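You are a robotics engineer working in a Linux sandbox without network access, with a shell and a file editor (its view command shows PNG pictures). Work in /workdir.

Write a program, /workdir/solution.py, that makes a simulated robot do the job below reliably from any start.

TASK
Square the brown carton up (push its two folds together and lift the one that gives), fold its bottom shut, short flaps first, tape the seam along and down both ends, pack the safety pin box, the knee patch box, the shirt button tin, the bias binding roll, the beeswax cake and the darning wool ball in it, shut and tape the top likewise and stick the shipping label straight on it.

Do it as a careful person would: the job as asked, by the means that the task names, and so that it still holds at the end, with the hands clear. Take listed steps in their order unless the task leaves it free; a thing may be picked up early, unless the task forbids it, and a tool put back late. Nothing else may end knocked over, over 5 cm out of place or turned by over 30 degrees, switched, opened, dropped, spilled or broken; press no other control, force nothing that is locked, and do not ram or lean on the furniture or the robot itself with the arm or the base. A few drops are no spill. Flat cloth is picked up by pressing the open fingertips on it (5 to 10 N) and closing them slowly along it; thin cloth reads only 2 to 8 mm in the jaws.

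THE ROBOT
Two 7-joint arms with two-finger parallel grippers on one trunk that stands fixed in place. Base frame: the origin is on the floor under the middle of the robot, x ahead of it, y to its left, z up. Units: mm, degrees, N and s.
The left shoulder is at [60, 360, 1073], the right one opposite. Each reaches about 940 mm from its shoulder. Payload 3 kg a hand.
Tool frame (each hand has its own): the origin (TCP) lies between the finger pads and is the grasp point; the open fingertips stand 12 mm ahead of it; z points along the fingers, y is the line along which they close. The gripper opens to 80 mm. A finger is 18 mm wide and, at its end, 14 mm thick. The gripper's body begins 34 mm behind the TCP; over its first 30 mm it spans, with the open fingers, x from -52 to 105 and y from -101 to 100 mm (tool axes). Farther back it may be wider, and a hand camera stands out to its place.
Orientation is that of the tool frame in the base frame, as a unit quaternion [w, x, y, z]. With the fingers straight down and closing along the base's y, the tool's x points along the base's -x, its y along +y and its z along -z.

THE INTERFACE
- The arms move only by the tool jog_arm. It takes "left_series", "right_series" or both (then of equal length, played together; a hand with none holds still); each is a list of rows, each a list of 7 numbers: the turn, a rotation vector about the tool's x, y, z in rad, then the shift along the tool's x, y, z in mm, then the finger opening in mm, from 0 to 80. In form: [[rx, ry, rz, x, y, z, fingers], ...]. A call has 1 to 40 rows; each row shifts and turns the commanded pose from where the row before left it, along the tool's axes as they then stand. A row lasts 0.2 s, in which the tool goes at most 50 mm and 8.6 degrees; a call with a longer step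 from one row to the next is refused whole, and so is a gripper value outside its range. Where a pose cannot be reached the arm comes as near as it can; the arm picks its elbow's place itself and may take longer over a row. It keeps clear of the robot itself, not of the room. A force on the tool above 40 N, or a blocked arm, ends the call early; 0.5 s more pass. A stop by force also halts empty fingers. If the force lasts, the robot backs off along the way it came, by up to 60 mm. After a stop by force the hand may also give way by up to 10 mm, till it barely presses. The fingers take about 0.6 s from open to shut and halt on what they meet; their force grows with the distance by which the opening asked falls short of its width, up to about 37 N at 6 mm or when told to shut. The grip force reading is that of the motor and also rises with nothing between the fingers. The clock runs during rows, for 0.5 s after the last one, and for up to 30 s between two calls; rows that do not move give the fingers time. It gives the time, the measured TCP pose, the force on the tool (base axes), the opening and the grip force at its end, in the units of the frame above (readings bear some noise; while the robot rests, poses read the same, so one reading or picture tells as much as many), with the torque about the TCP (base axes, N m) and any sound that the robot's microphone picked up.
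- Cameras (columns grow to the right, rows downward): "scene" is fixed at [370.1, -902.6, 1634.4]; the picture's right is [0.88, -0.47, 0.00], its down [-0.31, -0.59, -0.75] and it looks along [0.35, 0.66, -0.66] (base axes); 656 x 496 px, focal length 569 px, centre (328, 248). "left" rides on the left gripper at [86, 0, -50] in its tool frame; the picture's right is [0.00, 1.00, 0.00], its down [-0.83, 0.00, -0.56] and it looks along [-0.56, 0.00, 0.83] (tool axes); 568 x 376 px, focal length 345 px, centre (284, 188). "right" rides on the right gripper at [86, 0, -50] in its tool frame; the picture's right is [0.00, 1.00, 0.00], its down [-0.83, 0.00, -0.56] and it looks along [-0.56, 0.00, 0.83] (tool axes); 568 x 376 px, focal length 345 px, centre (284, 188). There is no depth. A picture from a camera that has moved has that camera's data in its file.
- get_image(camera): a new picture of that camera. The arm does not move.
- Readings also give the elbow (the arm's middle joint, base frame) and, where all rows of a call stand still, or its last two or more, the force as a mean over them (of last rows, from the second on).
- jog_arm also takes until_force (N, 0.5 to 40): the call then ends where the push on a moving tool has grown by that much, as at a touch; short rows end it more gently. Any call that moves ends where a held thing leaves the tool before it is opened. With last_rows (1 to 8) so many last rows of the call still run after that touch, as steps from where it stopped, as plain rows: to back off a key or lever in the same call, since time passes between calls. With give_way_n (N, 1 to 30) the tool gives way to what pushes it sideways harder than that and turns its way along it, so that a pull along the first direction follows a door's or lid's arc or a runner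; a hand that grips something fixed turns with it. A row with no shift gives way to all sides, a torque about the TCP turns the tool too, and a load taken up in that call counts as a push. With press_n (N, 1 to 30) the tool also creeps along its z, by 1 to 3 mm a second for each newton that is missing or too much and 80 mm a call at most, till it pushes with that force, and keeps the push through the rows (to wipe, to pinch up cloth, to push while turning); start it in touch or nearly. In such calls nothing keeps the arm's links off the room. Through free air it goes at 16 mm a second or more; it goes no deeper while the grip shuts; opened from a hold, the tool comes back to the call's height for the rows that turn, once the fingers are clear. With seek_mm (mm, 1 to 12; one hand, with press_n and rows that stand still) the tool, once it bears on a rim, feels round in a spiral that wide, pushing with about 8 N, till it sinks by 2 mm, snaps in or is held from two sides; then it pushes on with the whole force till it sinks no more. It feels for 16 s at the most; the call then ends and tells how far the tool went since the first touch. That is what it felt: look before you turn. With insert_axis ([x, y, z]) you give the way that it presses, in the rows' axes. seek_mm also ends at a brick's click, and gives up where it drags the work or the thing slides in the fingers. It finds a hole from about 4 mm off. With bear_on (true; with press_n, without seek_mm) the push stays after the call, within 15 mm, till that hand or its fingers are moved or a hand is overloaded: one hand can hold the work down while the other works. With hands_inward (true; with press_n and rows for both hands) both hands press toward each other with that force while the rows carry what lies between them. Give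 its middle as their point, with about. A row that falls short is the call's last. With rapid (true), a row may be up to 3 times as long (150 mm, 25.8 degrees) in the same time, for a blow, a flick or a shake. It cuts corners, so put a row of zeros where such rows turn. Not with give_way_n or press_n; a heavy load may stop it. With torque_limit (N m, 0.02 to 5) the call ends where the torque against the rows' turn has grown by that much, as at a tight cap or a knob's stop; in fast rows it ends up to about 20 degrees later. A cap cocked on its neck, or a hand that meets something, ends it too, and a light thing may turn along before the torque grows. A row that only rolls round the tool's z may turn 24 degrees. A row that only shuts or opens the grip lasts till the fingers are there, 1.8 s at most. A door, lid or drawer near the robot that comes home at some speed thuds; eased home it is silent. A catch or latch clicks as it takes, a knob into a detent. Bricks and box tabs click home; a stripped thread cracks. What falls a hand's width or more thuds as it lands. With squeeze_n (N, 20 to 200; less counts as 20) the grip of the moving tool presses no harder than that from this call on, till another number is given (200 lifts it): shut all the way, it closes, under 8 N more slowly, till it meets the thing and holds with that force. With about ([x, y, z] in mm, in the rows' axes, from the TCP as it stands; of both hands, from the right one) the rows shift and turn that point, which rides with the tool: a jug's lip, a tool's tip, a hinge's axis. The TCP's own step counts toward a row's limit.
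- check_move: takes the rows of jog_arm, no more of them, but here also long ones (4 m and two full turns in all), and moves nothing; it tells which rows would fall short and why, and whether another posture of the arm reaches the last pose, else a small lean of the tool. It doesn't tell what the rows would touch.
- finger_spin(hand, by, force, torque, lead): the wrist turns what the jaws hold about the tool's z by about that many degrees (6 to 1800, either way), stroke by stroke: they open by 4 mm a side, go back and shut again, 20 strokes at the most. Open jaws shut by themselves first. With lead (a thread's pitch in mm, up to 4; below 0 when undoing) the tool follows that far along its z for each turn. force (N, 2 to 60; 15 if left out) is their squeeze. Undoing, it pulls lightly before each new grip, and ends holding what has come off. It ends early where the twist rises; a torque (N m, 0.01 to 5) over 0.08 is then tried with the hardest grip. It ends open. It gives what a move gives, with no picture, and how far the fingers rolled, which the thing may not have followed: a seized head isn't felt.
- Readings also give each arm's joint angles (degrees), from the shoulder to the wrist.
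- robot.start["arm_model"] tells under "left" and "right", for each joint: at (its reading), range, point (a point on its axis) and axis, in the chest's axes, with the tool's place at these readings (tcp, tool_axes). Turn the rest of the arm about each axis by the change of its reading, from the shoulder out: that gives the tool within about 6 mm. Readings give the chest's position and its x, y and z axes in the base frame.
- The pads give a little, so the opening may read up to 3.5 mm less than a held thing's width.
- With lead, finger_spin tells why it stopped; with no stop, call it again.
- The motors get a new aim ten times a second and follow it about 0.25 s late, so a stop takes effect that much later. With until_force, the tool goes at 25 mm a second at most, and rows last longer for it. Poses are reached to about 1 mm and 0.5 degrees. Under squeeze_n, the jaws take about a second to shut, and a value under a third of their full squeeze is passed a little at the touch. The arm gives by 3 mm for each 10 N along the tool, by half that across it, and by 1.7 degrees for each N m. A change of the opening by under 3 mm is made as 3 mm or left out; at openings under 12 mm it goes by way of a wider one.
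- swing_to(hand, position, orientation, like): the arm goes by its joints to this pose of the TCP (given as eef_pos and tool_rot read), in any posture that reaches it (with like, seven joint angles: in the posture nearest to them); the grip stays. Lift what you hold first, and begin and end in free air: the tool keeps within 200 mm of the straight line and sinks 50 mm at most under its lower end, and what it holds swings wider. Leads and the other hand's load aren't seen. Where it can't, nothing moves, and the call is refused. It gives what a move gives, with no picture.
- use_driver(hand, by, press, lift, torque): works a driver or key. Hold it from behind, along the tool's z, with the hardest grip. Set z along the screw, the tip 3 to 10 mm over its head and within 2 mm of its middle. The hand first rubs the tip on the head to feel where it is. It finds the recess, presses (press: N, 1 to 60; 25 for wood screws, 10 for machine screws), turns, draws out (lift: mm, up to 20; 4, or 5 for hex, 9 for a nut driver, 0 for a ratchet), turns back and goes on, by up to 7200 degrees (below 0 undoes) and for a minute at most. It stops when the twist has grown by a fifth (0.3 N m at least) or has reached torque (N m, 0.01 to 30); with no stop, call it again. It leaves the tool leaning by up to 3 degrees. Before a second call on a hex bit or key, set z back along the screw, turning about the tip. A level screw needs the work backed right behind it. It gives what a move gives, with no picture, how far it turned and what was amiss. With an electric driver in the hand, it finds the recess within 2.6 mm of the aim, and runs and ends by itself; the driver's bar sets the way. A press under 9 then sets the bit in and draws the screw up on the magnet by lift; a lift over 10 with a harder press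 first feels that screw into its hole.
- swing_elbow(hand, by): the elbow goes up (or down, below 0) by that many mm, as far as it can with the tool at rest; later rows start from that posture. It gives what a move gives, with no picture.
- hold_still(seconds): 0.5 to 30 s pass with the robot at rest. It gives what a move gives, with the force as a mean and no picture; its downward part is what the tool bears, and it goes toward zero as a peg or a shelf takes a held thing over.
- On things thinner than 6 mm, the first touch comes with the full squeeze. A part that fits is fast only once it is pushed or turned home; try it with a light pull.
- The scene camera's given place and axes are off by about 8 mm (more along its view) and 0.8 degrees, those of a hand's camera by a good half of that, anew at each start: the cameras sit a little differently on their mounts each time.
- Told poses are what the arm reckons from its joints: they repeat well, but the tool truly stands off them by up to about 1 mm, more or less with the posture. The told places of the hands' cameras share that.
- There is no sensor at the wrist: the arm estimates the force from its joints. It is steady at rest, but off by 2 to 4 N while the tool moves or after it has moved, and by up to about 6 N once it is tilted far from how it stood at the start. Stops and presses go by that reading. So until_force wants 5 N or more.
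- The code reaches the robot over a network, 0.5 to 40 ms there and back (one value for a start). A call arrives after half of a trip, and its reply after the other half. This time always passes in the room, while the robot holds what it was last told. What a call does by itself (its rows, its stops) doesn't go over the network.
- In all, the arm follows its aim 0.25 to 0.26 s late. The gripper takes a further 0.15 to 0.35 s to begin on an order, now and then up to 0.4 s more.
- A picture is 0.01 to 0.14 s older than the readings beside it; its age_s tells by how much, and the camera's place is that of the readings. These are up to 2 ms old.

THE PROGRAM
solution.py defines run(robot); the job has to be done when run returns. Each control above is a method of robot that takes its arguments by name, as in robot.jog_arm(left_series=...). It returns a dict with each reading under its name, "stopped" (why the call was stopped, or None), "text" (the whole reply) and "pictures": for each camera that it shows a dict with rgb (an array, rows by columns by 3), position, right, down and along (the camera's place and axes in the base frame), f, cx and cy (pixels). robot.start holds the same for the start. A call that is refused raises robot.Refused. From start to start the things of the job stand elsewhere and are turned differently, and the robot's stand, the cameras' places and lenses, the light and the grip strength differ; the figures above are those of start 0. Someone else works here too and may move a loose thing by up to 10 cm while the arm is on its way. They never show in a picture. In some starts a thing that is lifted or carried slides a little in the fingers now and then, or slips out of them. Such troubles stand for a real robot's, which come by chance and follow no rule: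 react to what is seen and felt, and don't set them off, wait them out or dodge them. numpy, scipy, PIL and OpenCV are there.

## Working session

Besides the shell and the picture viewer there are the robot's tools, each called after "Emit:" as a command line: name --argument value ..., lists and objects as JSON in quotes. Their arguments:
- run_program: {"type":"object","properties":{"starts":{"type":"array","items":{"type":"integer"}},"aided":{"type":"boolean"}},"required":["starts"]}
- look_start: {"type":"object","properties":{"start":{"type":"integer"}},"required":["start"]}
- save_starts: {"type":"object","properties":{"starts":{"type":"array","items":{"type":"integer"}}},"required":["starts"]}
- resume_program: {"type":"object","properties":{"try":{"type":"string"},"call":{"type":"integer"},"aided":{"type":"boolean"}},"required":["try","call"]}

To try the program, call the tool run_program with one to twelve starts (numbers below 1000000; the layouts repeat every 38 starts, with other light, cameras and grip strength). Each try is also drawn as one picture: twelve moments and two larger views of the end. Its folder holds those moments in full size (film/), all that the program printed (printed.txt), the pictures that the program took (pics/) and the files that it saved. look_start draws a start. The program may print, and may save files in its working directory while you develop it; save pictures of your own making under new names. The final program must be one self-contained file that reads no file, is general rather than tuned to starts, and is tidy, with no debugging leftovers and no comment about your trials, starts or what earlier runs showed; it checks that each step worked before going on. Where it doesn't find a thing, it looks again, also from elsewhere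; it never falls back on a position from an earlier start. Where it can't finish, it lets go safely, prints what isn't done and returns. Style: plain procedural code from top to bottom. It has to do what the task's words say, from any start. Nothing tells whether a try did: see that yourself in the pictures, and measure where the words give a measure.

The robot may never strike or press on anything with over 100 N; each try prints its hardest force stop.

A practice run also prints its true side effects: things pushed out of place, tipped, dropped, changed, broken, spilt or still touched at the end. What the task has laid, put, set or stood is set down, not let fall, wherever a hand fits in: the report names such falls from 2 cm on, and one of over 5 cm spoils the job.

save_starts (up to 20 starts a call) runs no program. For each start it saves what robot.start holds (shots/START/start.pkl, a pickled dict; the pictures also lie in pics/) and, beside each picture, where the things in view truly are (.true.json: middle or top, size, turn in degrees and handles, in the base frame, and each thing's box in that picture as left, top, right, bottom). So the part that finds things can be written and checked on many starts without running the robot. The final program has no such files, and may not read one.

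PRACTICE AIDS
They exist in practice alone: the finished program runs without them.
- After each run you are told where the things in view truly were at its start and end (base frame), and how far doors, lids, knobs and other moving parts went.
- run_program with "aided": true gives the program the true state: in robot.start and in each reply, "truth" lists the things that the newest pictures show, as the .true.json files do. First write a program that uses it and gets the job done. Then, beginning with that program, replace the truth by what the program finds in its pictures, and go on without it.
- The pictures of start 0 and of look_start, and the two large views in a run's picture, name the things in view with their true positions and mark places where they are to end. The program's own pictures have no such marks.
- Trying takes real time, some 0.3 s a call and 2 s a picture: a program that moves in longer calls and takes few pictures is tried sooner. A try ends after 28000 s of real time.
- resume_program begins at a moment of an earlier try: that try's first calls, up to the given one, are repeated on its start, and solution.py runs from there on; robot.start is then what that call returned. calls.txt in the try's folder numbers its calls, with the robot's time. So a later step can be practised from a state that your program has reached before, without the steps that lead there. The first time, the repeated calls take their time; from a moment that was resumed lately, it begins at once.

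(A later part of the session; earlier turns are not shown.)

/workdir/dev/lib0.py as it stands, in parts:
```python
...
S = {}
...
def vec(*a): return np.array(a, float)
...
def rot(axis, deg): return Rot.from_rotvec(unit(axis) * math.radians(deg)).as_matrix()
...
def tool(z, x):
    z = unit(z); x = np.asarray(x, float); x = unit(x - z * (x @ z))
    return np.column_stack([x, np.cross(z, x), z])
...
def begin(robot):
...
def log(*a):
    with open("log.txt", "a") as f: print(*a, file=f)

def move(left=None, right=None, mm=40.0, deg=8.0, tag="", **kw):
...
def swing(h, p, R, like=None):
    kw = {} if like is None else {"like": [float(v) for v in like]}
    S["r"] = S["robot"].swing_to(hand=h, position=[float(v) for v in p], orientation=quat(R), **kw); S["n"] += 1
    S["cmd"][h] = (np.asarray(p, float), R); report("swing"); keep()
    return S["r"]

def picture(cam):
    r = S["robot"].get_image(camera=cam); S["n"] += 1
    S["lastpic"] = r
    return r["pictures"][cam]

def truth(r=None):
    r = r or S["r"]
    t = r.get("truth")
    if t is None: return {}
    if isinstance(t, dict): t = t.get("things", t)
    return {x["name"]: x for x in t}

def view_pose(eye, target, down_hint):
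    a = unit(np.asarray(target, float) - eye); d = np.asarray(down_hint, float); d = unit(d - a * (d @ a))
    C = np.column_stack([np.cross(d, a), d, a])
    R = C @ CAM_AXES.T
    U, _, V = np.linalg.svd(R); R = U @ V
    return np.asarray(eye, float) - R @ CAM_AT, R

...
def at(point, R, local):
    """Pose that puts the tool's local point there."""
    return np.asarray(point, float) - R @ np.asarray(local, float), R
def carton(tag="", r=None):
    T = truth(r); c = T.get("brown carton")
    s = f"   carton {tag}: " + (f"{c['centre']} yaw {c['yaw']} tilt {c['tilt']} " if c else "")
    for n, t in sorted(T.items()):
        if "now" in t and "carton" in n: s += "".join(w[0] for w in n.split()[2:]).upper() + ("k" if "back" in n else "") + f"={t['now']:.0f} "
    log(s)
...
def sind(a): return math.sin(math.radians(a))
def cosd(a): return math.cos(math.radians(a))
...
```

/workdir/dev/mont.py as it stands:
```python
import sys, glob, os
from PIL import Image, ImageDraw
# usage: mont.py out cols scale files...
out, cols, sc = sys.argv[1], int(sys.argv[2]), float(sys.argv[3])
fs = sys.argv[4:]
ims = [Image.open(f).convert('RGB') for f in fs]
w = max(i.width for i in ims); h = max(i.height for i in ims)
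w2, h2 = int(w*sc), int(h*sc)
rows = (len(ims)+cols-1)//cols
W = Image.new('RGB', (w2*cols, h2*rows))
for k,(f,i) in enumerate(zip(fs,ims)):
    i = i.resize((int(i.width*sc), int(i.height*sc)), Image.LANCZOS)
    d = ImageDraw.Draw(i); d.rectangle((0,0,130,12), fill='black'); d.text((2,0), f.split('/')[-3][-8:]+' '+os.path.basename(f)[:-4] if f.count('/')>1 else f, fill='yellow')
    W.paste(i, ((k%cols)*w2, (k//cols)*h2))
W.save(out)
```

View /tmp/m.png

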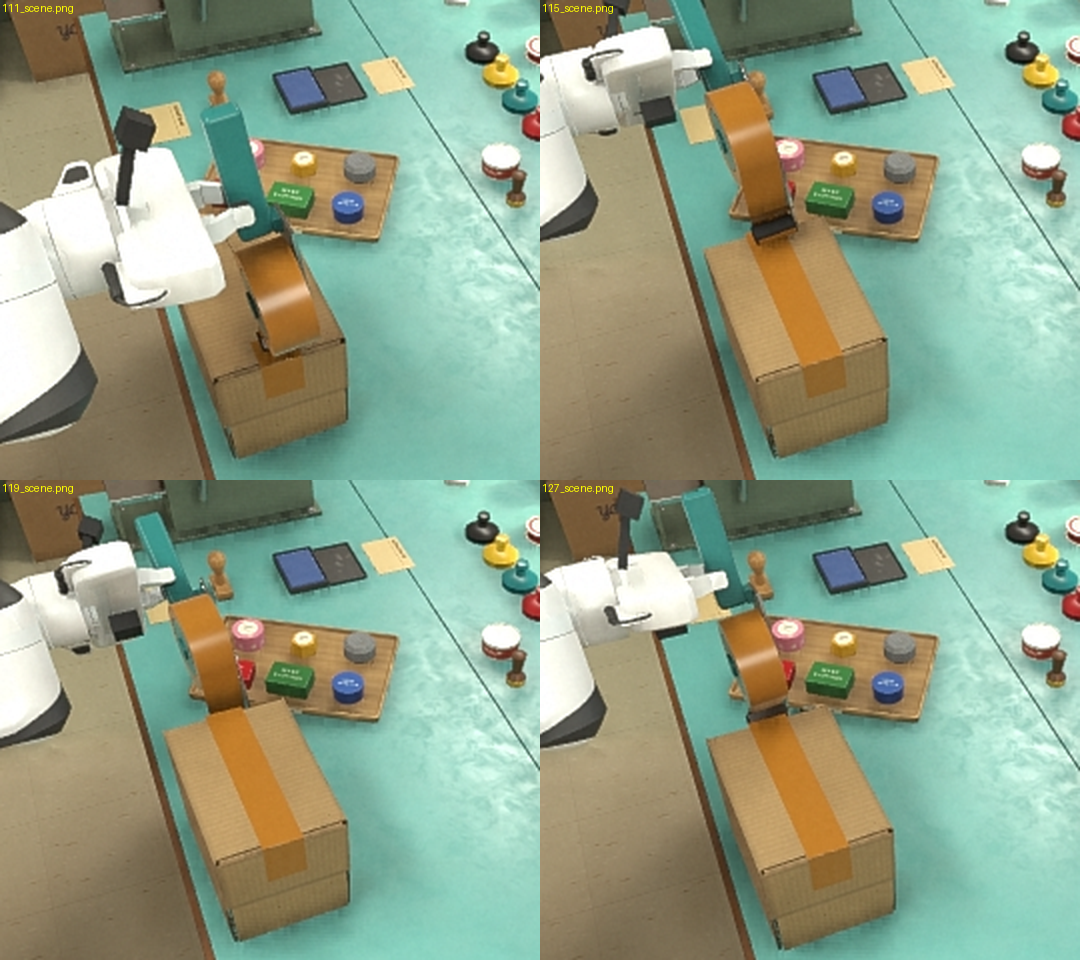

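```bash
cd /workdir; ls; ls dev; ls runs | tail -5; cat dev/lib0.py; cat mk.sh lg.sh crop.sh
```

```text
__pycache__
crop.sh
dev
lg.sh
mk.sh
pics
runs
shots
solution.py
start0
e1.py
e10.py
e11.py
e12.py
e13.py
e14.py
e15.py
e16.py
e17.py
e18.py
e19.py
e2.py
e20.py
e3.py
e4.py
e5.py
e6.py
e7.py
e8.py
e9.py
kin.py
layouts.py
lib0.py
mont.py
vis.py
020_start8
021_start8
022_start8
023_start8
024_start8
import math, json, pickle
import numpy as np
import cv2
from scipy.spatial.transform import Rotation as Rot, Slerp

S = {}
RESUME = None
HANDS = ("left", "right")
CAM_AT = np.array([86.0, 0.0, -50.0])
CAM_AXES = np.array([[0, 1, 0], [-0.8265, 0, -0.5630], [-0.5630, 0, 0.8265]]).T
TABLE = 880.0
X, Y, Z = np.eye(3)

def vec(*a): return np.array(a, float)
def unit(v):
    v = np.asarray(v, float); return v / np.linalg.norm(v)
def rot(axis, deg): return Rot.from_rotvec(unit(axis) * math.radians(deg)).as_matrix()
def quat(R):
    q = Rot.from_matrix(R).as_quat(); return [float(q[3]), float(q[0]), float(q[1]), float(q[2])]
def mat(q): return Rot.from_quat([q[1], q[2], q[3], q[0]]).as_matrix()
def tool(z, x):
    z = unit(z); x = np.asarray(x, float); x = unit(x - z * (x @ z))
    return np.column_stack([x, np.cross(z, x), z])
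DOWN = tool(-Z, -X)

def begin(robot):
    S["robot"] = robot; S["r"] = robot.start
    S["grip"] = {h: 80.0 if robot.start[h + "_finger_gap"] > 75 else 0.0 for h in HANDS}
    S["cmd"] = {h: pose(h) for h in HANDS}
    S["n"] = 0
    if RESUME:
        st = pickle.load(open(f"/workdir/runs/{RESUME[0]}/states.pkl", "rb"))
        S["states"] = {k: v for k, v in st.items() if k <= RESUME[1]}
        S["n"] = RESUME[1]; S["cmd"], S["grip"], S["r"], S["mem"] = pickle.loads(st[max(S["states"])])
def keep():
    r = {k: v for k, v in S["r"].items() if k != "pictures"}
    S.setdefault("states", {})[S["n"]] = pickle.dumps((S["cmd"], S["grip"], r, S.setdefault("mem", {})))
    pickle.dump(S["states"], open("states.pkl", "wb"))
def pose(h):
    r = S["r"]; return np.array(r[h + "_eef_pos"], float), mat(r[h + "_tool_rot"])
def force(h): return np.array(S["r"][h + "_ft_force"], float)
def gap(h): return S["r"][h + "_finger_gap"]
def joints(h): return np.array(S["r"][h + "_joint angles"], float)

def densify(start, grip, way, mm, deg):
    out = []; p0, R0 = start
    for w in way:
        p1 = p0 if w[0] is None else np.asarray(w[0], float)
        R1 = R0 if len(w) < 2 or w[1] is None else w[1]
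        grip = grip if len(w) < 3 or w[2] is None else w[2]
        rv = Rot.from_matrix(R0.T @ R1).as_rotvec()
        n = max(1, math.ceil(np.linalg.norm(p1 - p0) / mm - 1e-6), math.ceil(math.degrees(np.linalg.norm(rv)) / deg - 1e-6))
        for i in range(1, n + 1):
            out.append((p0 + (p1 - p0) * i / n, R0 @ Rot.from_rotvec(rv * i / n).as_matrix(), grip))
        p0, R0 = p1, R1
    return out

def to_rows(start, poses):
    rows = []; p0, R0 = start
    for p, R, g in poses:
        rows.append([float(v) for v in (*Rot.from_matrix(R0.T @ R).as_rotvec(), *(R0.T @ (p - p0)), g)])
        p0, R0 = p, R
    return rows

def report(tag=""):
    r = S["r"]
    s = f"[{S['n']}] {tag} t={r['time_s']:.0f}"
    for h in HANDS:
        p, R = pose(h); pc, Rc = S["cmd"][h]
        e = math.degrees(np.linalg.norm(Rot.from_matrix(R.T @ Rc).as_rotvec()))
        s += f" |{h[0]} {p[0]:.0f},{p[1]:.0f},{p[2]:.1f} e={np.linalg.norm(p-pc):.1f}/{e:.1f} F={force(h)[0]:.1f},{force(h)[1]:.1f},{force(h)[2]:.1f} g={gap(h)}"
    for l in r["text"].split("\n"):
        k = l.split(":")[0]
        if not (k.startswith(("left_", "right_", "chest", "time_s", "stops so far")) or "joints allow" in k): s += " <" + l[:170].split("; the commanded pose")[0] + ">"
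    log(s)
def log(*a):
    with open("log.txt", "a") as f: print(*a, file=f)

def move(left=None, right=None, mm=40.0, deg=8.0, tag="", **kw):
    ways = {h: w for h, w in (("left", left), ("right", right)) if w}
    paths = {h: densify(S["cmd"][h], S["grip"][h], w, mm, deg) for h, w in ways.items()}
    n = max(len(p) for p in paths.values())
    for h in paths: paths[h] += [paths[h][-1]] * (n - len(paths[h]))
    for i in range(0, n, 40):
        args = {h + "_series": to_rows(S["cmd"][h], paths[h][i:i + 40]) for h in paths}
        S["r"] = S["robot"].jog_arm(**args, **kw); S["n"] += 1
        for h in paths:
            p, R, g = paths[h][min(i + 39, n - 1)]
            S["cmd"][h] = (p, R); S["grip"][h] = g
        report(tag)
        if S["r"]["stopped"]:
            for h in HANDS: S["cmd"][h] = pose(h)
            break
        if "out of reach" in S["r"]["text"]:
            for h in paths: S["cmd"][h] = pose(h)
            break
    keep()
    if S.get("strict", True) and (("until_force" not in kw and S["r"]["stopped"]) or "out of reach" in S["r"]["text"]):
        carton("abort"); picture("scene"); raise SystemExit
    return S["r"]

def swing(h, p, R, like=None):
    kw = {} if like is None else {"like": [float(v) for v in like]}
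    S["r"] = S["robot"].swing_to(hand=h, position=[float(v) for v in p], orientation=quat(R), **kw); S["n"] += 1
    S["cmd"][h] = (np.asarray(p, float), R); report("swing"); keep()
    return S["r"]

def picture(cam):
    r = S["robot"].get_image(camera=cam); S["n"] += 1
    S["lastpic"] = r
    return r["pictures"][cam]

def truth(r=None):
    r = r or S["r"]
    t = r.get("truth")
    if t is None: return {}
    if isinstance(t, dict): t = t.get("things", t)
    return {x["name"]: x for x in t}

def view_pose(eye, target, down_hint):
    a = unit(np.asarray(target, float) - eye); d = np.asarray(down_hint, float); d = unit(d - a * (d @ a))
    C = np.column_stack([np.cross(d, a), d, a])
    R = C @ CAM_AXES.T
    U, _, V = np.linalg.svd(R); R = U @ V
    return np.asarray(eye, float) - R @ CAM_AT, R

def lean(d, t, cam=-1):
    """Tool that points down and t degrees toward d; camera on d's side (cam=1) or the other."""
    z = -Z * math.cos(math.radians(t)) + unit(d) * math.sin(math.radians(t))
    return tool(z, cam * (unit(d) * math.cos(math.radians(t)) + Z * math.sin(math.radians(t))))
def at(point, R, local):
    """Pose that puts the tool's local point there."""
    return np.asarray(point, float) - R @ np.asarray(local, float), R
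def carton(tag="", r=None):
    T = truth(r); c = T.get("brown carton")
    s = f"   carton {tag}: " + (f"{c['centre']} yaw {c['yaw']} tilt {c['tilt']} " if c else "")
    for n, t in sorted(T.items()):
        if "now" in t and "carton" in n: s += "".join(w[0] for w in n.split()[2:]).upper() + ("k" if "back" in n else "") + f"={t['now']:.0f} "
    log(s)
def wait(s):
    S["r"] = S["robot"].hold_still(seconds=s); S["n"] += 1; report("wait"); keep()

def sind(a): return math.sin(math.radians(a))
def cosd(a): return math.cos(math.radians(a))
def on_flap(hinge, inward, r, phi, R, local=(0, 0, 12), extra=0.0):
    m = -inward * cosd(phi) + Z * sind(phi)
    p = hinge + (inward * sind(phi) + Z * cosd(phi)) * r + m * (3.5 + extra + 9 * abs(R[:, 0] @ m))
    return at(p, R, local)
def look_truth(tag=""):
    picture("scene"); carton(tag, S["lastpic"])
def run(robot):
    try: go(robot)
    except SystemExit: pass
#!/bin/bash
cd /workdir/dev; cat "$@" > /workdir/solution.py; python3 -m py_compile /workdir/solution.py && echo built
#!/bin/bash
cd /workdir; d=$(ls -d runs/* | sort -V | tail -${1:-1} | head -1); echo $d $(date +%H:%M); cut -c1-${2:-260} $d/log.txt; tail -5 $d/printed.txt
#!/bin/bash
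# crop.sh cam n x0 y0 x1 y1 scale : last n pictures of the last run, cropped
cd /workdir; d=$(ls -d runs/* | sort -V | tail -${R:-1} | head -1)
python3 - "$d" "$@" <<'PY'
import sys, glob
from PIL import Image, ImageDraw
d, cam, n = sys.argv[1], sys.argv[2], int(sys.argv[3]); box = tuple(map(int, sys.argv[4:8])); sc = float(sys.argv[8]); cols = int(sys.argv[9]) if len(sys.argv) > 9 else 2
fs = sorted(glob.glob(f'{d}/pics/*_{cam}.png'))[-n:]
w, h = int((box[2]-box[0])*sc), int((box[3]-box[1])*sc); cols = min(cols, len(fs))
W = Image.new('RGB', (w*cols, h*((len(fs)+cols-1)//cols)))
for k, f in enumerate(fs):
    i = Image.open(f).convert('RGB').crop(box).resize((w, h), Image.LANCZOS); ImageDraw.Draw(i).text((2, 2), f.split('/')[-1], fill='yellow'); W.paste(i, (k % cols*w, k//cols*h))
W.save('/tmp/m.png')
PY
```

```bash
cd /workdir; cat dev/e9.py; echo ------; cat dev/e17.py; echo ------; cat dev/e18.py; echo -----; cat dev/e19.py; echo -----; cat dev/e20.py; ls runs/024_start8 runs/024_start8/pics
```

```text
def run(robot):
    begin(robot)
    c = vec(655, 56, TABLE); u = rot(Z, -54) @ X; w = np.cross(Z, u)
    tip = vec(-9, 0, 12); g = 40
    RL, RR = lean(u, 8), lean(-u, -6)
    L = lambda s, z, R=RL: (*at(c + u * s + Z * z, R, tip), g)
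    Rr = lambda s, z, R=RR: (*at(c + u * s + Z * z, R, tip), g)
    move(left=[L(-125, 40)], right=[Rr(275, 40)])
    picture("scene"); picture("left"); picture("right")
    move(left=[L(-120, 2.8)], right=[Rr(270, .5)], mm=20)
    move(left=[L(-107.5, 2.8)], right=[Rr(257.5, .5)], mm=3)
    move(right=[Rr(257.5, 10.5)], mm=3)
    move(left=[L(-101, 2.8)], right=[Rr(250, 10.5)], mm=2); carton()
    def arc(a, d, t=6, dz=0): return (*at(c + u * (111 + 150 * math.cos(math.radians(a)) - d) + Z * (5.5 + 150 * math.sin(math.radians(a)) + dz), lean(-u, -t), vec(-9, 0, 0.5)), g)
    move(left=[L(-108, 2.8)], right=[arc(10, 6), arc(15, 3)], mm=4)
    move(left=[L(-110, 2.8)], right=[arc(20, 1), arc(25, 0), arc(30, 0)], mm=8); carton()
    move(left=[L(-111, 9, lean(u, 28))], right=[arc(35, 0), arc(40, 0), arc(45, 0)], mm=8); carton()
    move(right=[arc(a, 0) for a in range(50, 91, 5)], mm=8); carton()
    move(right=[arc(a, 0, 6, -2) for a in range(85, 59, -5)], mm=8); carton()
    move(right=[arc(a, 0, 6, -2) for a in range(55, 39, -5)], mm=8); carton()
    move(right=[arc(40, -10, 6, -2), arc(40, -30, 6, -2)], mm=4); carton()
    move(left=[L(-130, 30, lean(u, 28)), L(-200, 250, lean(u, 10))], right=[arc(40, -40, 0, 100)]); carton()
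    T = truth(); c = np.array(T["brown carton"]["centre"]); c[2] = TABLE; a = math.radians(T["brown carton left wall"]["now"])
    P = c + u * 75 * math.cos(a) + Z * (5.2 + 150 * math.sin(a)) - w * 109
    def G(t): return tool(w * math.cos(math.radians(t)) - Z * math.sin(math.radians(t)), u)
    move(right=[(P - w * 50 + Z * 120, G(70), 60), (P - w * 45 + Z * 20, G(32), 60)])
    move(right=[(P + Z * 3, G(32), 60)], mm=10); carton()
    picture("scene")
    move(right=[(None, None, 0)], squeeze_n=25); carton()
    end = c + u * 75 * math.cos(a) + Z * 232 + w * 30
    move(right=[(P + Z * 60 + w * 10, G(45)), (P + Z * 130 + w * 50, G(70)), (end + Z * 20, G(95))], mm=15, deg=4); carton()
    picture("scene")
    move(right=[(end - Z * 1, G(95))], mm=5); carton()
    picture("scene")
    move(right=[(None, None, 30)]); carton()
    move(right=[(end + Z * 100, G(90))]); carton()
    picture("scene"); picture("right")
------
RESUME = ("014_start8", 33)
def run(robot):
    try: go(robot)
    except SystemExit: pass
def go(robot):
    begin(robot)
    C = vec(638, 22, 1043.5); e = Y; l = X
    B = lambda a, b, h: C + e * a + l * b + Z * h
    def W(th, o, h, t=0, g=80):
        a = rot(Z, th) @ -e; out = np.cross(a, Z)
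        return (*at(B(-110, -75, h) + a * 75 + out * o, lean(-out, t), vec(0, 0, 12)), g)
    move(right=[W(32, 45, 110), W(32, 45, 55)])
    move(right=[W(th, 12, 55) for th in range(36, 91, 6)], mm=8); carton("square")
    move(right=[W(90, 0, 55), W(90, -12, 52, 20), W(90, -15, 50, 58)], mm=5); carton()
    move(right=[W(90, -17, 30, 58, 60), W(90, -17, 9, 58, 60)], mm=5); carton("near flap")
    move(left=[(None, None, 30), (None, None, 30), (None, None, 30), (B(48, -77, 130),)]); carton()
    RL = lean(-l, 5)
    far = lambda r, phi: (*on_flap(B(110, 42, 0), -e, r, phi, RL, vec(0, 0, 12) + RL.T @ e * 40), 80)
    move(left=[(far(60, -10)[0] + Z * 60, RL, 80), far(60, -10)])
    for a in (0, 30, 60):
        move(left=[far(60 + phi / 10, phi) for phi in range(a, a + 31, 10)], mm=6); carton("far flap")
    look_truth()
    move(right=[W(90, -10, 20, 58, 60), W(90, 40, 40, 58, 60)], mm=10); carton("right off")
    RR = lean(l, 50)
    side = lambda r, phi: (*on_flap(B(0, -75.25, 4), l, r, phi, RR), 40)
    move(right=[(B(-190, -90, 70), lean(e + l, 45)), (B(-130, -130, 70), RR, 40), side(62, -15)])
    for a in (0, 30, 60):
        move(right=[side(62 - max(0, phi - 30) / 2.5, phi) for phi in range(a, a + 31, 10)], mm=6); carton("right long")
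    move(right=[(S["cmd"]["right"][0] - Z * 3,)]); look_truth()
    move(left=[(S["cmd"]["left"][0] + Z * 100,)], mm=15); carton("left out")
    RL = lean(-l, 10)
    side = lambda r, phi: (*on_flap(B(0, 75.25, 4), -l, r, phi, RL), 40)
    move(left=[(B(0, 105, 110), RL, 40), side(62, -15)])
    for a in (0, 30, 60):
        move(left=[side(62 - max(0, phi - 30) / 2.5, phi) for phi in range(a, a + 31, 10)], mm=6); carton("left long")
    look_truth()
    move(left=[(B(0, 60, 80), RL)], right=[(B(0, -60, 80), RR)], mm=8); look_truth("free")
    move(right=[(B(-300, -100, 150), DOWN, 80)])
    RL = tool(-Z, e)
    move(left=[(B(75, 0, 110), RL, 80), (B(75, 0, 55), RL, 80)])
    move(left=[(B(75, 0, 35), RL, 70), (B(75, 0, 19.5), RL, 40)], mm=3); look_truth("held")
    picture("left")
------
RESUME = ("021_start8", 44)
def go(robot):
    begin(robot)
    C = vec(635, 20, 1043.5); e = rot(Z, 2) @ Y; l = rot(Z, 2) @ X
    B = lambda a, b, h: C + e * a + l * b + Z * h
    def edge(end, side, phi, back=0, g=30):
        hinge = B(0, side * 75.25, 4); T = rot(np.cross(Z, -side * l), phi)
        R = lean(-end * e, 75)
        p = e * end * (95 + back) + Z * 52 + l * side * 1.75
        return hinge + T @ p, T @ R, g
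    move(right=[edge(-1, -1, 0, 45), edge(-1, -1, 0)], mm=15); carton()
    move(right=[(None, None, 0)]); carton("pinched")
    for a in (0, 30):
        move(right=[edge(-1, -1, phi, g=0) for phi in range(a + 5, a + 36, 5)], mm=8, deg=5); carton("right long")
    look_truth()
    move(left=[(S["cmd"]["left"][0] + Z * 90,)], mm=15); carton("left out")
    move(left=[(B(130, 30, 130), lean(-e, 20), 30), edge(1, 1, 0, 70), edge(1, 1, 0, 45)]); look_truth()
    move(left=[edge(1, 1, 0)], mm=15)
    move(left=[(None, None, 0)]); carton("pinched")
    for a in (0, 30):
        move(left=[edge(1, 1, phi, g=0) for phi in range(a + 5, a + 36, 5)], mm=8, deg=5); carton("left long")
    look_truth()
    move(left=[edge(1, 1, phi, g=0) for phi in (55, 45, 35)], right=[edge(-1, -1, phi, g=0) for phi in (55, 45, 35)], mm=8, deg=5); carton()
    move(left=[(None, None, 20)] * 3 + [edge(1, 1, 35, 50, 20)], right=[(None, None, 20)] * 3 + [edge(-1, -1, 35, 50, 20)], mm=10); look_truth("free")
    RL = tool(-Z, e)
    move(left=[(B(170, 20, 110), lean(-e, 30), 80), (B(75, 0, 110), RL, 80), (B(75, 0, 65), RL, 80)], right=[(B(-300, -50, 150), lean(e, 20), 80)])
    move(left=[(B(75, 0, 35), RL, 70), (B(75, 0, 19.5), RL, 40)], mm=3); look_truth("held")
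    picture("left")
-----
RESUME = ("022_start8", 64)
def gun(tag="", r=None):
    T = truth(r)
    log("   gun", tag, [(n, {k: v for k, v in t.items() if k not in ("name", "box", "size", "foot_top_z", "handles")}) for n, t in T.items() if "tape" in n])
C = vec(629.5, 21, 1051); e = rot(Z, 2) @ Y; l = rot(Z, 2) @ X
def G(a, h, beta): return at(C + e * a + Z * h, tool(l, e * cosd(beta) + Z * sind(beta)), vec(-200.5, -31.5, 13))
def shot(tag):
    picture("scene"); carton(tag, S["lastpic"]); gun("", S["lastpic"])
def go(robot):
    begin(robot)
    move(left=[(S["cmd"]["left"][0] - Z * 6,)])
    c = vec(729, -338, 0); gx = rot(Z, 7) @ X; gy = np.cross(Z, gx)
    R = tool(-Z, -gx); P = c - gx * 60 - gy * 18
    move(right=[(P + Z * 1000, R, 60)])
    move(right=[(P + Z * 922, R, 60)], mm=15)
    move(right=[(None, None, 0)])
    move(right=[(P + Z * 1150, R)], mm=25)
    move(right=[G(-260, 0, 110), G(-150, -55, 85)], mm=25, deg=6); shot("ready")
    move(right=[G(-126.5, -55, 85)], mm=5); carton()
    move(right=[G(-120, -55, 85)], mm=3); shot("pressed")
    move(right=[G(-120, -30, 85)], mm=5); carton()
    move(right=[G(-120, -3, 85)], mm=5); shot("edge")
    move(right=[G(-113.5 + 3 - 10 * cosd(t), 10 * sind(t), 85) for t in (30, 60, 90)] + [G(-80, 10, 80)], mm=5); shot("top")
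-----
RESUME = ("023_start8", 78)
def gun(tag="", r=None):
    T = truth(r)
    log("   gun", tag, [(n, {k: v for k, v in t.items() if k not in ("name", "box", "size", "foot_top_z", "handles")}) for n, t in T.items() if "tape" in n])
C = vec(631, 22, 1051); e = rot(Z, 2.5) @ Y; l = rot(Z, 2.5) @ X
def G(a, h, beta): return at(C + e * a + Z * h, tool(l, e * cosd(beta) + Z * sind(beta)), vec(-200.5, -31.5, 13))
def shot(tag):
    picture("scene"); carton(tag, S["lastpic"]); gun("", S["lastpic"])
def go(robot):
    begin(robot)
    move(left=[(S["cmd"]["left"][0] + Z * 40,)], mm=10); carton("left off")
    move(left=[(vec(600, 450, 1200),), (vec(620, 560, 1150), lean(-Y, 40, 1))]); shot("left away")
    move(right=[G(-70, 10, 75), G(0, 9, 60)], mm=10); carton()
    move(right=[G(100, 9, 40)], mm=10); shot("end")
    move(right=[G(113.5 - 3 + 13 * sind(t), -3 + 12 * cosd(t), 30) for t in (0, 30, 60, 90)], mm=4); carton()
    move(right=[G(123, -25, 30)], mm=4); carton()
    move(right=[G(123, -50, 30)], mm=4); shot("down"); picture("left")
    for beta in (40, 50, 60, 70):
        move(right=[G(123, -50, beta)], deg=2); carton(beta)
    picture("left")
    move(right=[G(150, -50, 70)], mm=5); shot("off"); picture("left")
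runs/024_start8:
calls.txt
film
film.png
log.txt
pics
printed.txt
solution.py
states.pkl

runs/024_start8/pics:
111_scene.json
111_scene.png
115_scene.json
115_scene.png
119_scene.json
119_scene.png
120_left.json
120_left.png
125_left.json
125_left.png
127_scene.json
127_scene.png
128_left.json
128_left.png
```

```bash
cd /workdir; python3 dev/mont.py /tmp/m.png 2 1.3 runs/024_start8/pics/120_left.png runs/024_start8/pics/125_left.png runs/024_start8/pics/128_left.png runs/024_start8/pics/127_scene.png; cat runs/024_start8/log.txt | cut -c1-330 | sed 's/[A-Z]*TF[k]*=-*[01] //g'
```

```text
[79]  t=143 |l 632,96,1098.8 e=2.1/0.3 F=1.3,1.9,-0.7 g=39.8 |r 619,-71,1266.1 e=0.4/0.1 F=1.4,-0.2,-1.2 g=22.0
   carton left off: [555.0, 19.0, 1001.0] yaw -87.0 tilt 90 BBFk=89 BWk=91 FBF=90 LBF=90 LW=89 RBF=90 
[80]  t=150 |l 620,561,1149.6 e=1.4/0.5 F=-0.3,2.8,0.8 g=39.8 |r 619,-71,1266.1 e=0.5/0.2 F=0.6,1.2,0.1 g=22.0
   carton left away: [555.0, 19.0, 1001.0] yaw -87.0 tilt 90 BBFk=89 FBF=90 RBF=90 RW=89 
   gun  [('teal tape gun', {'centre': [637.0, -96.0, 1209.0], 'yaw': -57.0, 'tilt': 95}), ('gummed tape dispenser lever', {'centre': [755.0, 772.0, 1066.0], 'moves': 'turns', 'axis': [0.0, -1.0, 0.0], 'pivot': [740.0, 786.0, 950.0], 'now': -0.0, 'shut_open': [0.0, 65.0]})]
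[82]  t=154 |l 620,561,1149.8 e=0.9/0.4 F=-0.3,1.7,0.6 g=39.8 |r 615,94,1248.5 e=0.9/1.0 F=0.3,-0.7,2.3 g=22.5 <heard: rip, rip>
   carton : [557.0, 19.0, 1001.0] yaw -87.0 tilt 90 BBFk=89 FBF=90 LBF=90 LW=89 RBF=90 
[83]  t=158 |l 621,561,1149.7 e=1.4/0.4 F=0.9,2.7,1.1 g=39.8 |r 608,254,1210.5 e=2.5/0.6 F=1.3,0.2,-1.7 g=22.5 <heard: rip, rip, rip>
   carton end: [556.0, 19.0, 1001.0] yaw -87.0 tilt 90 BBFk=89 FBF=90 LBF=90 LW=89 
   gun  [('teal tape gun', {'centre': [626.0, 197.0, 1188.0], 'yaw': -82.0, 'tilt': 92}), ('gummed tape dispenser lever', {'centre': [755.0, 772.0, 1066.0], 'moves': 'turns', 'axis': [0.0, -1.0, 0.0], 'pivot': [740.0, 786.0, 950.0], 'now': -0.0, 'shut_open': [0.0, 65.0]})]
[85]  t=162 |l 621,561,1149.5 e=1.6/0.4 F=1.0,2.9,0.7 g=39.8 |r 606,303,1172.8 e=2.8/0.4 F=0.4,0.1,-6.5 g=22.0
   carton : [556.0, 15.0, 1001.0] yaw -87.0 tilt 90 FBF=90 LBF=90 LW=89 
[86]  t=164 |l 621,561,1149.6 e=1.4/0.4 F=1.0,2.9,0.6 g=39.8 |r 605,302,1150.8 e=2.8/0.3 F=1.2,1.5,-6.2 g=22.0
   carton : [556.0, 15.0, 1001.0] yaw -87.0 tilt 90 FBF=90 LBF=90 LW=89 
[87]  t=166 |l 621,561,1149.5 e=1.6/0.4 F=0.6,3.1,0.8 g=39.8 |r 606,301,1126.0 e=2.6/0.3 F=2.1,0.7,-5.3 g=22.0
   carton down: [556.0, 15.0, 1001.0] yaw -87.0 tilt 90 LBF=90 LW=89 
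   gun  [('teal tape gun', {'centre': [624.0, 242.0, 1110.0], 'yaw': -83.0, 'tilt': 92}), ('gummed tape dispenser lever', {'centre': [755.0, 772.0, 1066.0], 'moves': 'turns', 'axis': [0.0, -1.0, 0.0], 'pivot': [740.0, 786.0, 950.0], 'now': -0.0, 'shut_open': [0.0, 65.0]})]
[90]  t=167 |l 621,561,1149.5 e=1.6/0.4 F=0.8,2.9,0.7 g=39.8 |r 607,277,1151.6 e=2.4/0.5 F=0.8,1.5,-8.0 g=22.0
   carton 40: [556.0, 15.0, 1001.0] yaw -87.0 tilt 90 FBF=90 LBF=90 LW=89 
[91]  t=169 |l 621,561,1149.5 e=1.6/0.4 F=0.9,2.4,0.5 g=39.8 |r 608,249,1171.6 e=3.3/0.4 F=0.2,0.6,-7.3 g=22.0
   carton 50: [556.0, 15.0, 1001.0] yaw -87.0 tilt 90 BBFk=89 FBF=90 LBF=90 LW=89 
[92]  t=170 |l 621,561,1149.5 e=1.6/0.4 F=0.7,2.2,0.2 g=39.8 |r 609,218,1187.7 e=2.8/0.6 F=0.9,1.3,-5.9 g=22.0
   carton 60: [556.0, 12.0, 1001.0] yaw -87.0 tilt 90 BBFk=89 FBF=90 LBF=90 LW=89 
[93]  t=172 |l 621,561,1149.6 e=1.4/0.4 F=0.3,2.2,0.0 g=39.8 |r 611,184,1197.4 e=2.8/0.4 F=0.9,1.3,-5.8 g=22.0
   carton 70: [557.0, 1.0, 1001.0] yaw -87.0 tilt 90 BBFk=89 FBF=90 LBF=90 LW=89 
[95]  t=173 |l 621,561,1149.6 e=1.4/0.4 F=0.2,2.5,0.1 g=39.8 |r 610,210,1197.7 e=2.5/0.4 F=0.3,1.0,-6.5 g=22.0
   carton off: [557.0, 1.0, 1001.0] yaw -87.0 tilt 90 BBFk=89 FBF=90 LBF=90 LW=89 
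   gun  [('teal tape gun', {'centre': [627.0, 175.0, 1147.0], 'yaw': -76.0, 'tilt': 94}), ('gummed tape dispenser lever', {'centre': [755.0, 772.0, 1066.0], 'moves': 'turns', 'axis': [0.0, -1.0, 0.0], 'pivot': [740.0, 786.0, 950.0], 'now': -0.0, 'shut_open': [0.0, 65.0]})]
```

View /tmp/m.png

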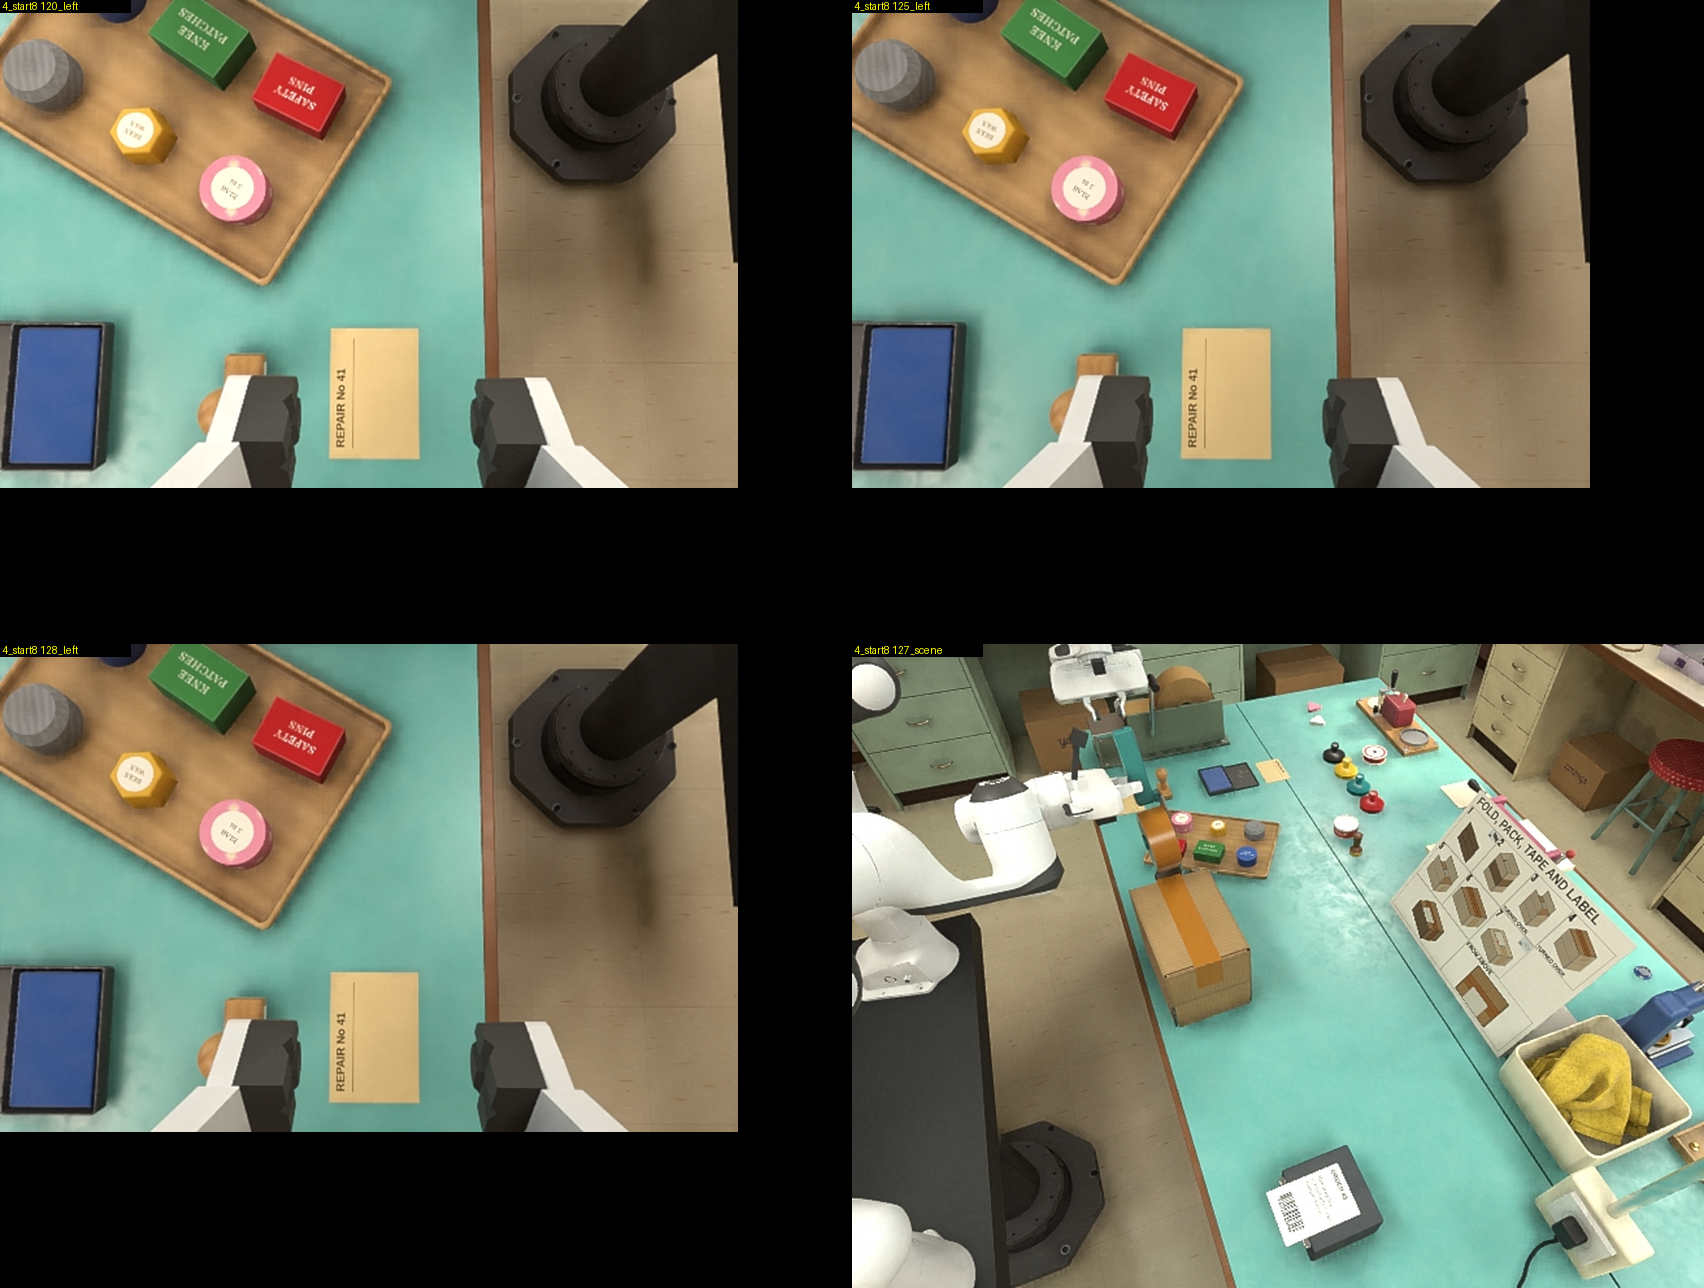

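View /workdir/start0/pics/000_scene.png

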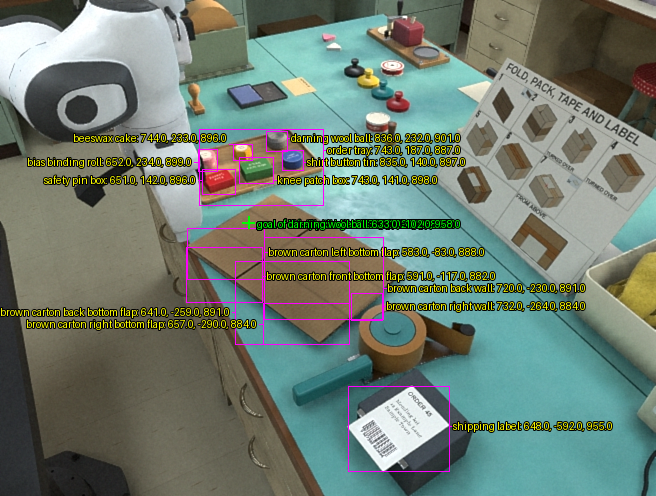

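```bash
cd /workdir; cat > dev/e21.py <<'E'
RESUME = ("024_start8", 97)
def gun(tag="", r=None):
    T = truth(r)
    log("   gun", tag, [(n, {k: v for k, v in t.items() if k not in ("name", "box", "size", "foot_top_z", "handles")}) for n, t in T.items() if "tape gun" in n])
C = vec(631, 22, 1051); e = rot(Z, 2.5) @ Y; l = rot(Z, 2.5) @ X
def G(a, h, beta): return at(C + e * a + Z * h, tool(l, e * cosd(beta) + Z * sind(beta)), vec(-200.5, -31.5, 13))
def shot(tag):
    picture("scene"); carton(tag, S["lastpic"]); gun("", S["lastpic"])
def go(robot):
    begin(robot)
    p, R = view_pose(vec(560, 370, 1100), vec(630, 130, 1020), -Z)
    log(p, R)
    swing("left", p, R)
    picture("left")
    move(right=[G(190, -50, 70)], mm=5); shot("off"); picture("left")
    move(right=[G(190, 60, 70)], mm=10); shot("up"); picture("left")
E
cat runs/024_start8/calls.txt | tail -8; ./mk.sh lib0.py e21.py
```

```text
90 167.1 s jog_arm
91 168.6 s jog_arm
92 170.1 s jog_arm
93 171.7 s jog_arm
94 171.7 s get_image
95 173.4 s jog_arm
96 173.4 s get_image
97 173.5 s get_image
built
```

Emit:
resume_program --try "024_start8" --call 97 --aided true

```text
start 8: the program ran to its end; ended at 181 s after 8 calls; force stops 0; side effects: kit gun is still touched; picture: runs/025_start8/film.png
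truly, at the start (base frame, mm): brown carton middle [655.0, 56.0, 882.0], turned -54.0 degrees; safety pin box middle [681.0, 374.0, 896.0], turned -27.0 degrees; brown carton inside top [623.0, 33.0, 958.0], turned -54.0 degrees; knee patch box middle [760.0, 327.0, 898.0], turned -35.0 degrees; shirt button tin middle [839.0, 280.0, 897.0], turned -27.0 degrees; bias binding roll middle [728.0, 453.0, 899.0], turned -35.0 degrees; beeswax cake middle [807.0, 406.0, 896.0], turned -27.0 degrees; darning wool ball middle [886.0, 359.0, 901.0], turned -35.0 degrees; shipping label middle [669.0, -505.0, 955.0], turned -89.0 degrees; brown carton back bottom flap middle [675.0, -115.0, 891.0], turned to 0.0 degrees (shut 90.0, open 0.0); brown carton front bottom flap middle [587.0, 7.0, 882.0], turned to 0.0 degrees (shut 90.0, open 0.0); brown carton left bottom flap middle [570.0, 37.0, 888.0], turned to 0.0 degrees (shut 90.0, open 0.0); brown carton back wall middle [743.0, -65.0, 891.0], turned to 178.0 degrees (shut 90.0, open 0.0); brown carton left wall middle [635.0, 84.0, 888.0], turned to 2.0 degrees (shut 90.0, open 0.0); teal tape gun middle [729.0, -338.0, 909.0], turned 7.0 degrees; brown carton back top flap middle [811.0, -16.0, 891.0], turned to 0.0 degrees (shut 90.0, open 0.0)
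truly, at the end (base frame, mm): brown carton middle [557.0, 1.0, 1001.0], turned -87.0 degrees; safety pin box middle [681.0, 374.0, 896.0], turned -27.0 degrees; brown carton inside top [634.0, 5.0, 1041.0], turned -87.0 degrees; knee patch box middle [760.0, 327.0, 898.0], turned -35.0 degrees; shirt button tin middle [839.0, 280.0, 897.0], turned -27.0 degrees; bias binding roll middle [728.0, 453.0, 899.0], turned -35.0 degrees; beeswax cake middle [807.0, 406.0, 896.0], turned -27.0 degrees; darning wool ball middle [886.0, 359.0, 901.0], turned -35.0 degrees; shipping label middle [669.0, -505.0, 955.0], turned -89.0 degrees; teal tape gun middle [626.0, 215.0, 1257.0], turned -76.0 degrees; brown carton left wall middle [628.0, 116.0, 1001.0], turned to 89.3 degrees (shut 90.0, open 0.0); brown carton left top flap middle [628.0, 116.0, 922.0], turned to -1.3 degrees (shut 90.0, open 0.0); brown carton left bottom flap middle [630.0, 77.0, 1043.0], turned to 89.7 degrees (shut 90.0, open 0.0); order tray middle [784.0, 367.0, 887.0], turned -31.0 degrees; brown carton front bottom flap middle [595.0, 3.0, 1047.0], turned to 90.0 degrees (shut 90.0, open 0.0); brown carton back bottom flap middle [673.0, 5.0, 1048.0], turned to 89.4 degrees (shut 90.0, open 0.0)
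truly, parts that move: brown carton back bottom flap turns from 90 (shut) to 0 (open) degrees: 0 at the start, 0 to 89.4 on the way, 89.4 at the end; brown carton front bottom flap turns from 90 (shut) to 0 (open) degrees: 0 at the start, 0 to 90 on the way, 90 at the end; brown carton left bottom flap turns from 90 (shut) to 0 (open) degrees: 0 at the start, 0 to 89.7 on the way, 89.7 at the end; brown carton back wall turns from 90 (shut) to 0 (open) degrees: 178 at the start, 90.7 to 178 on the way, 90.7 at the end; brown carton left wall turns from 90 (shut) to 0 (open) degrees: 2 at the start, 2 to 89.3 on the way, 89.3 at the end; brown carton back top flap turns from 90 (shut) to 0 (open) degrees: 0 at the start, 0 to 1.4 on the way, 1.4 at the end; brown carton left top flap turns from 90 (shut) to 0 (open) degrees: -1.3 at the start, -1.3 to -1.3 on the way, -1.3 at the end; brown carton right bottom flap turns from 90 (shut) to 0 (open) degrees: 89.7 at the start, 89.7 to 89.7 on the way, 89.7 at the end
```

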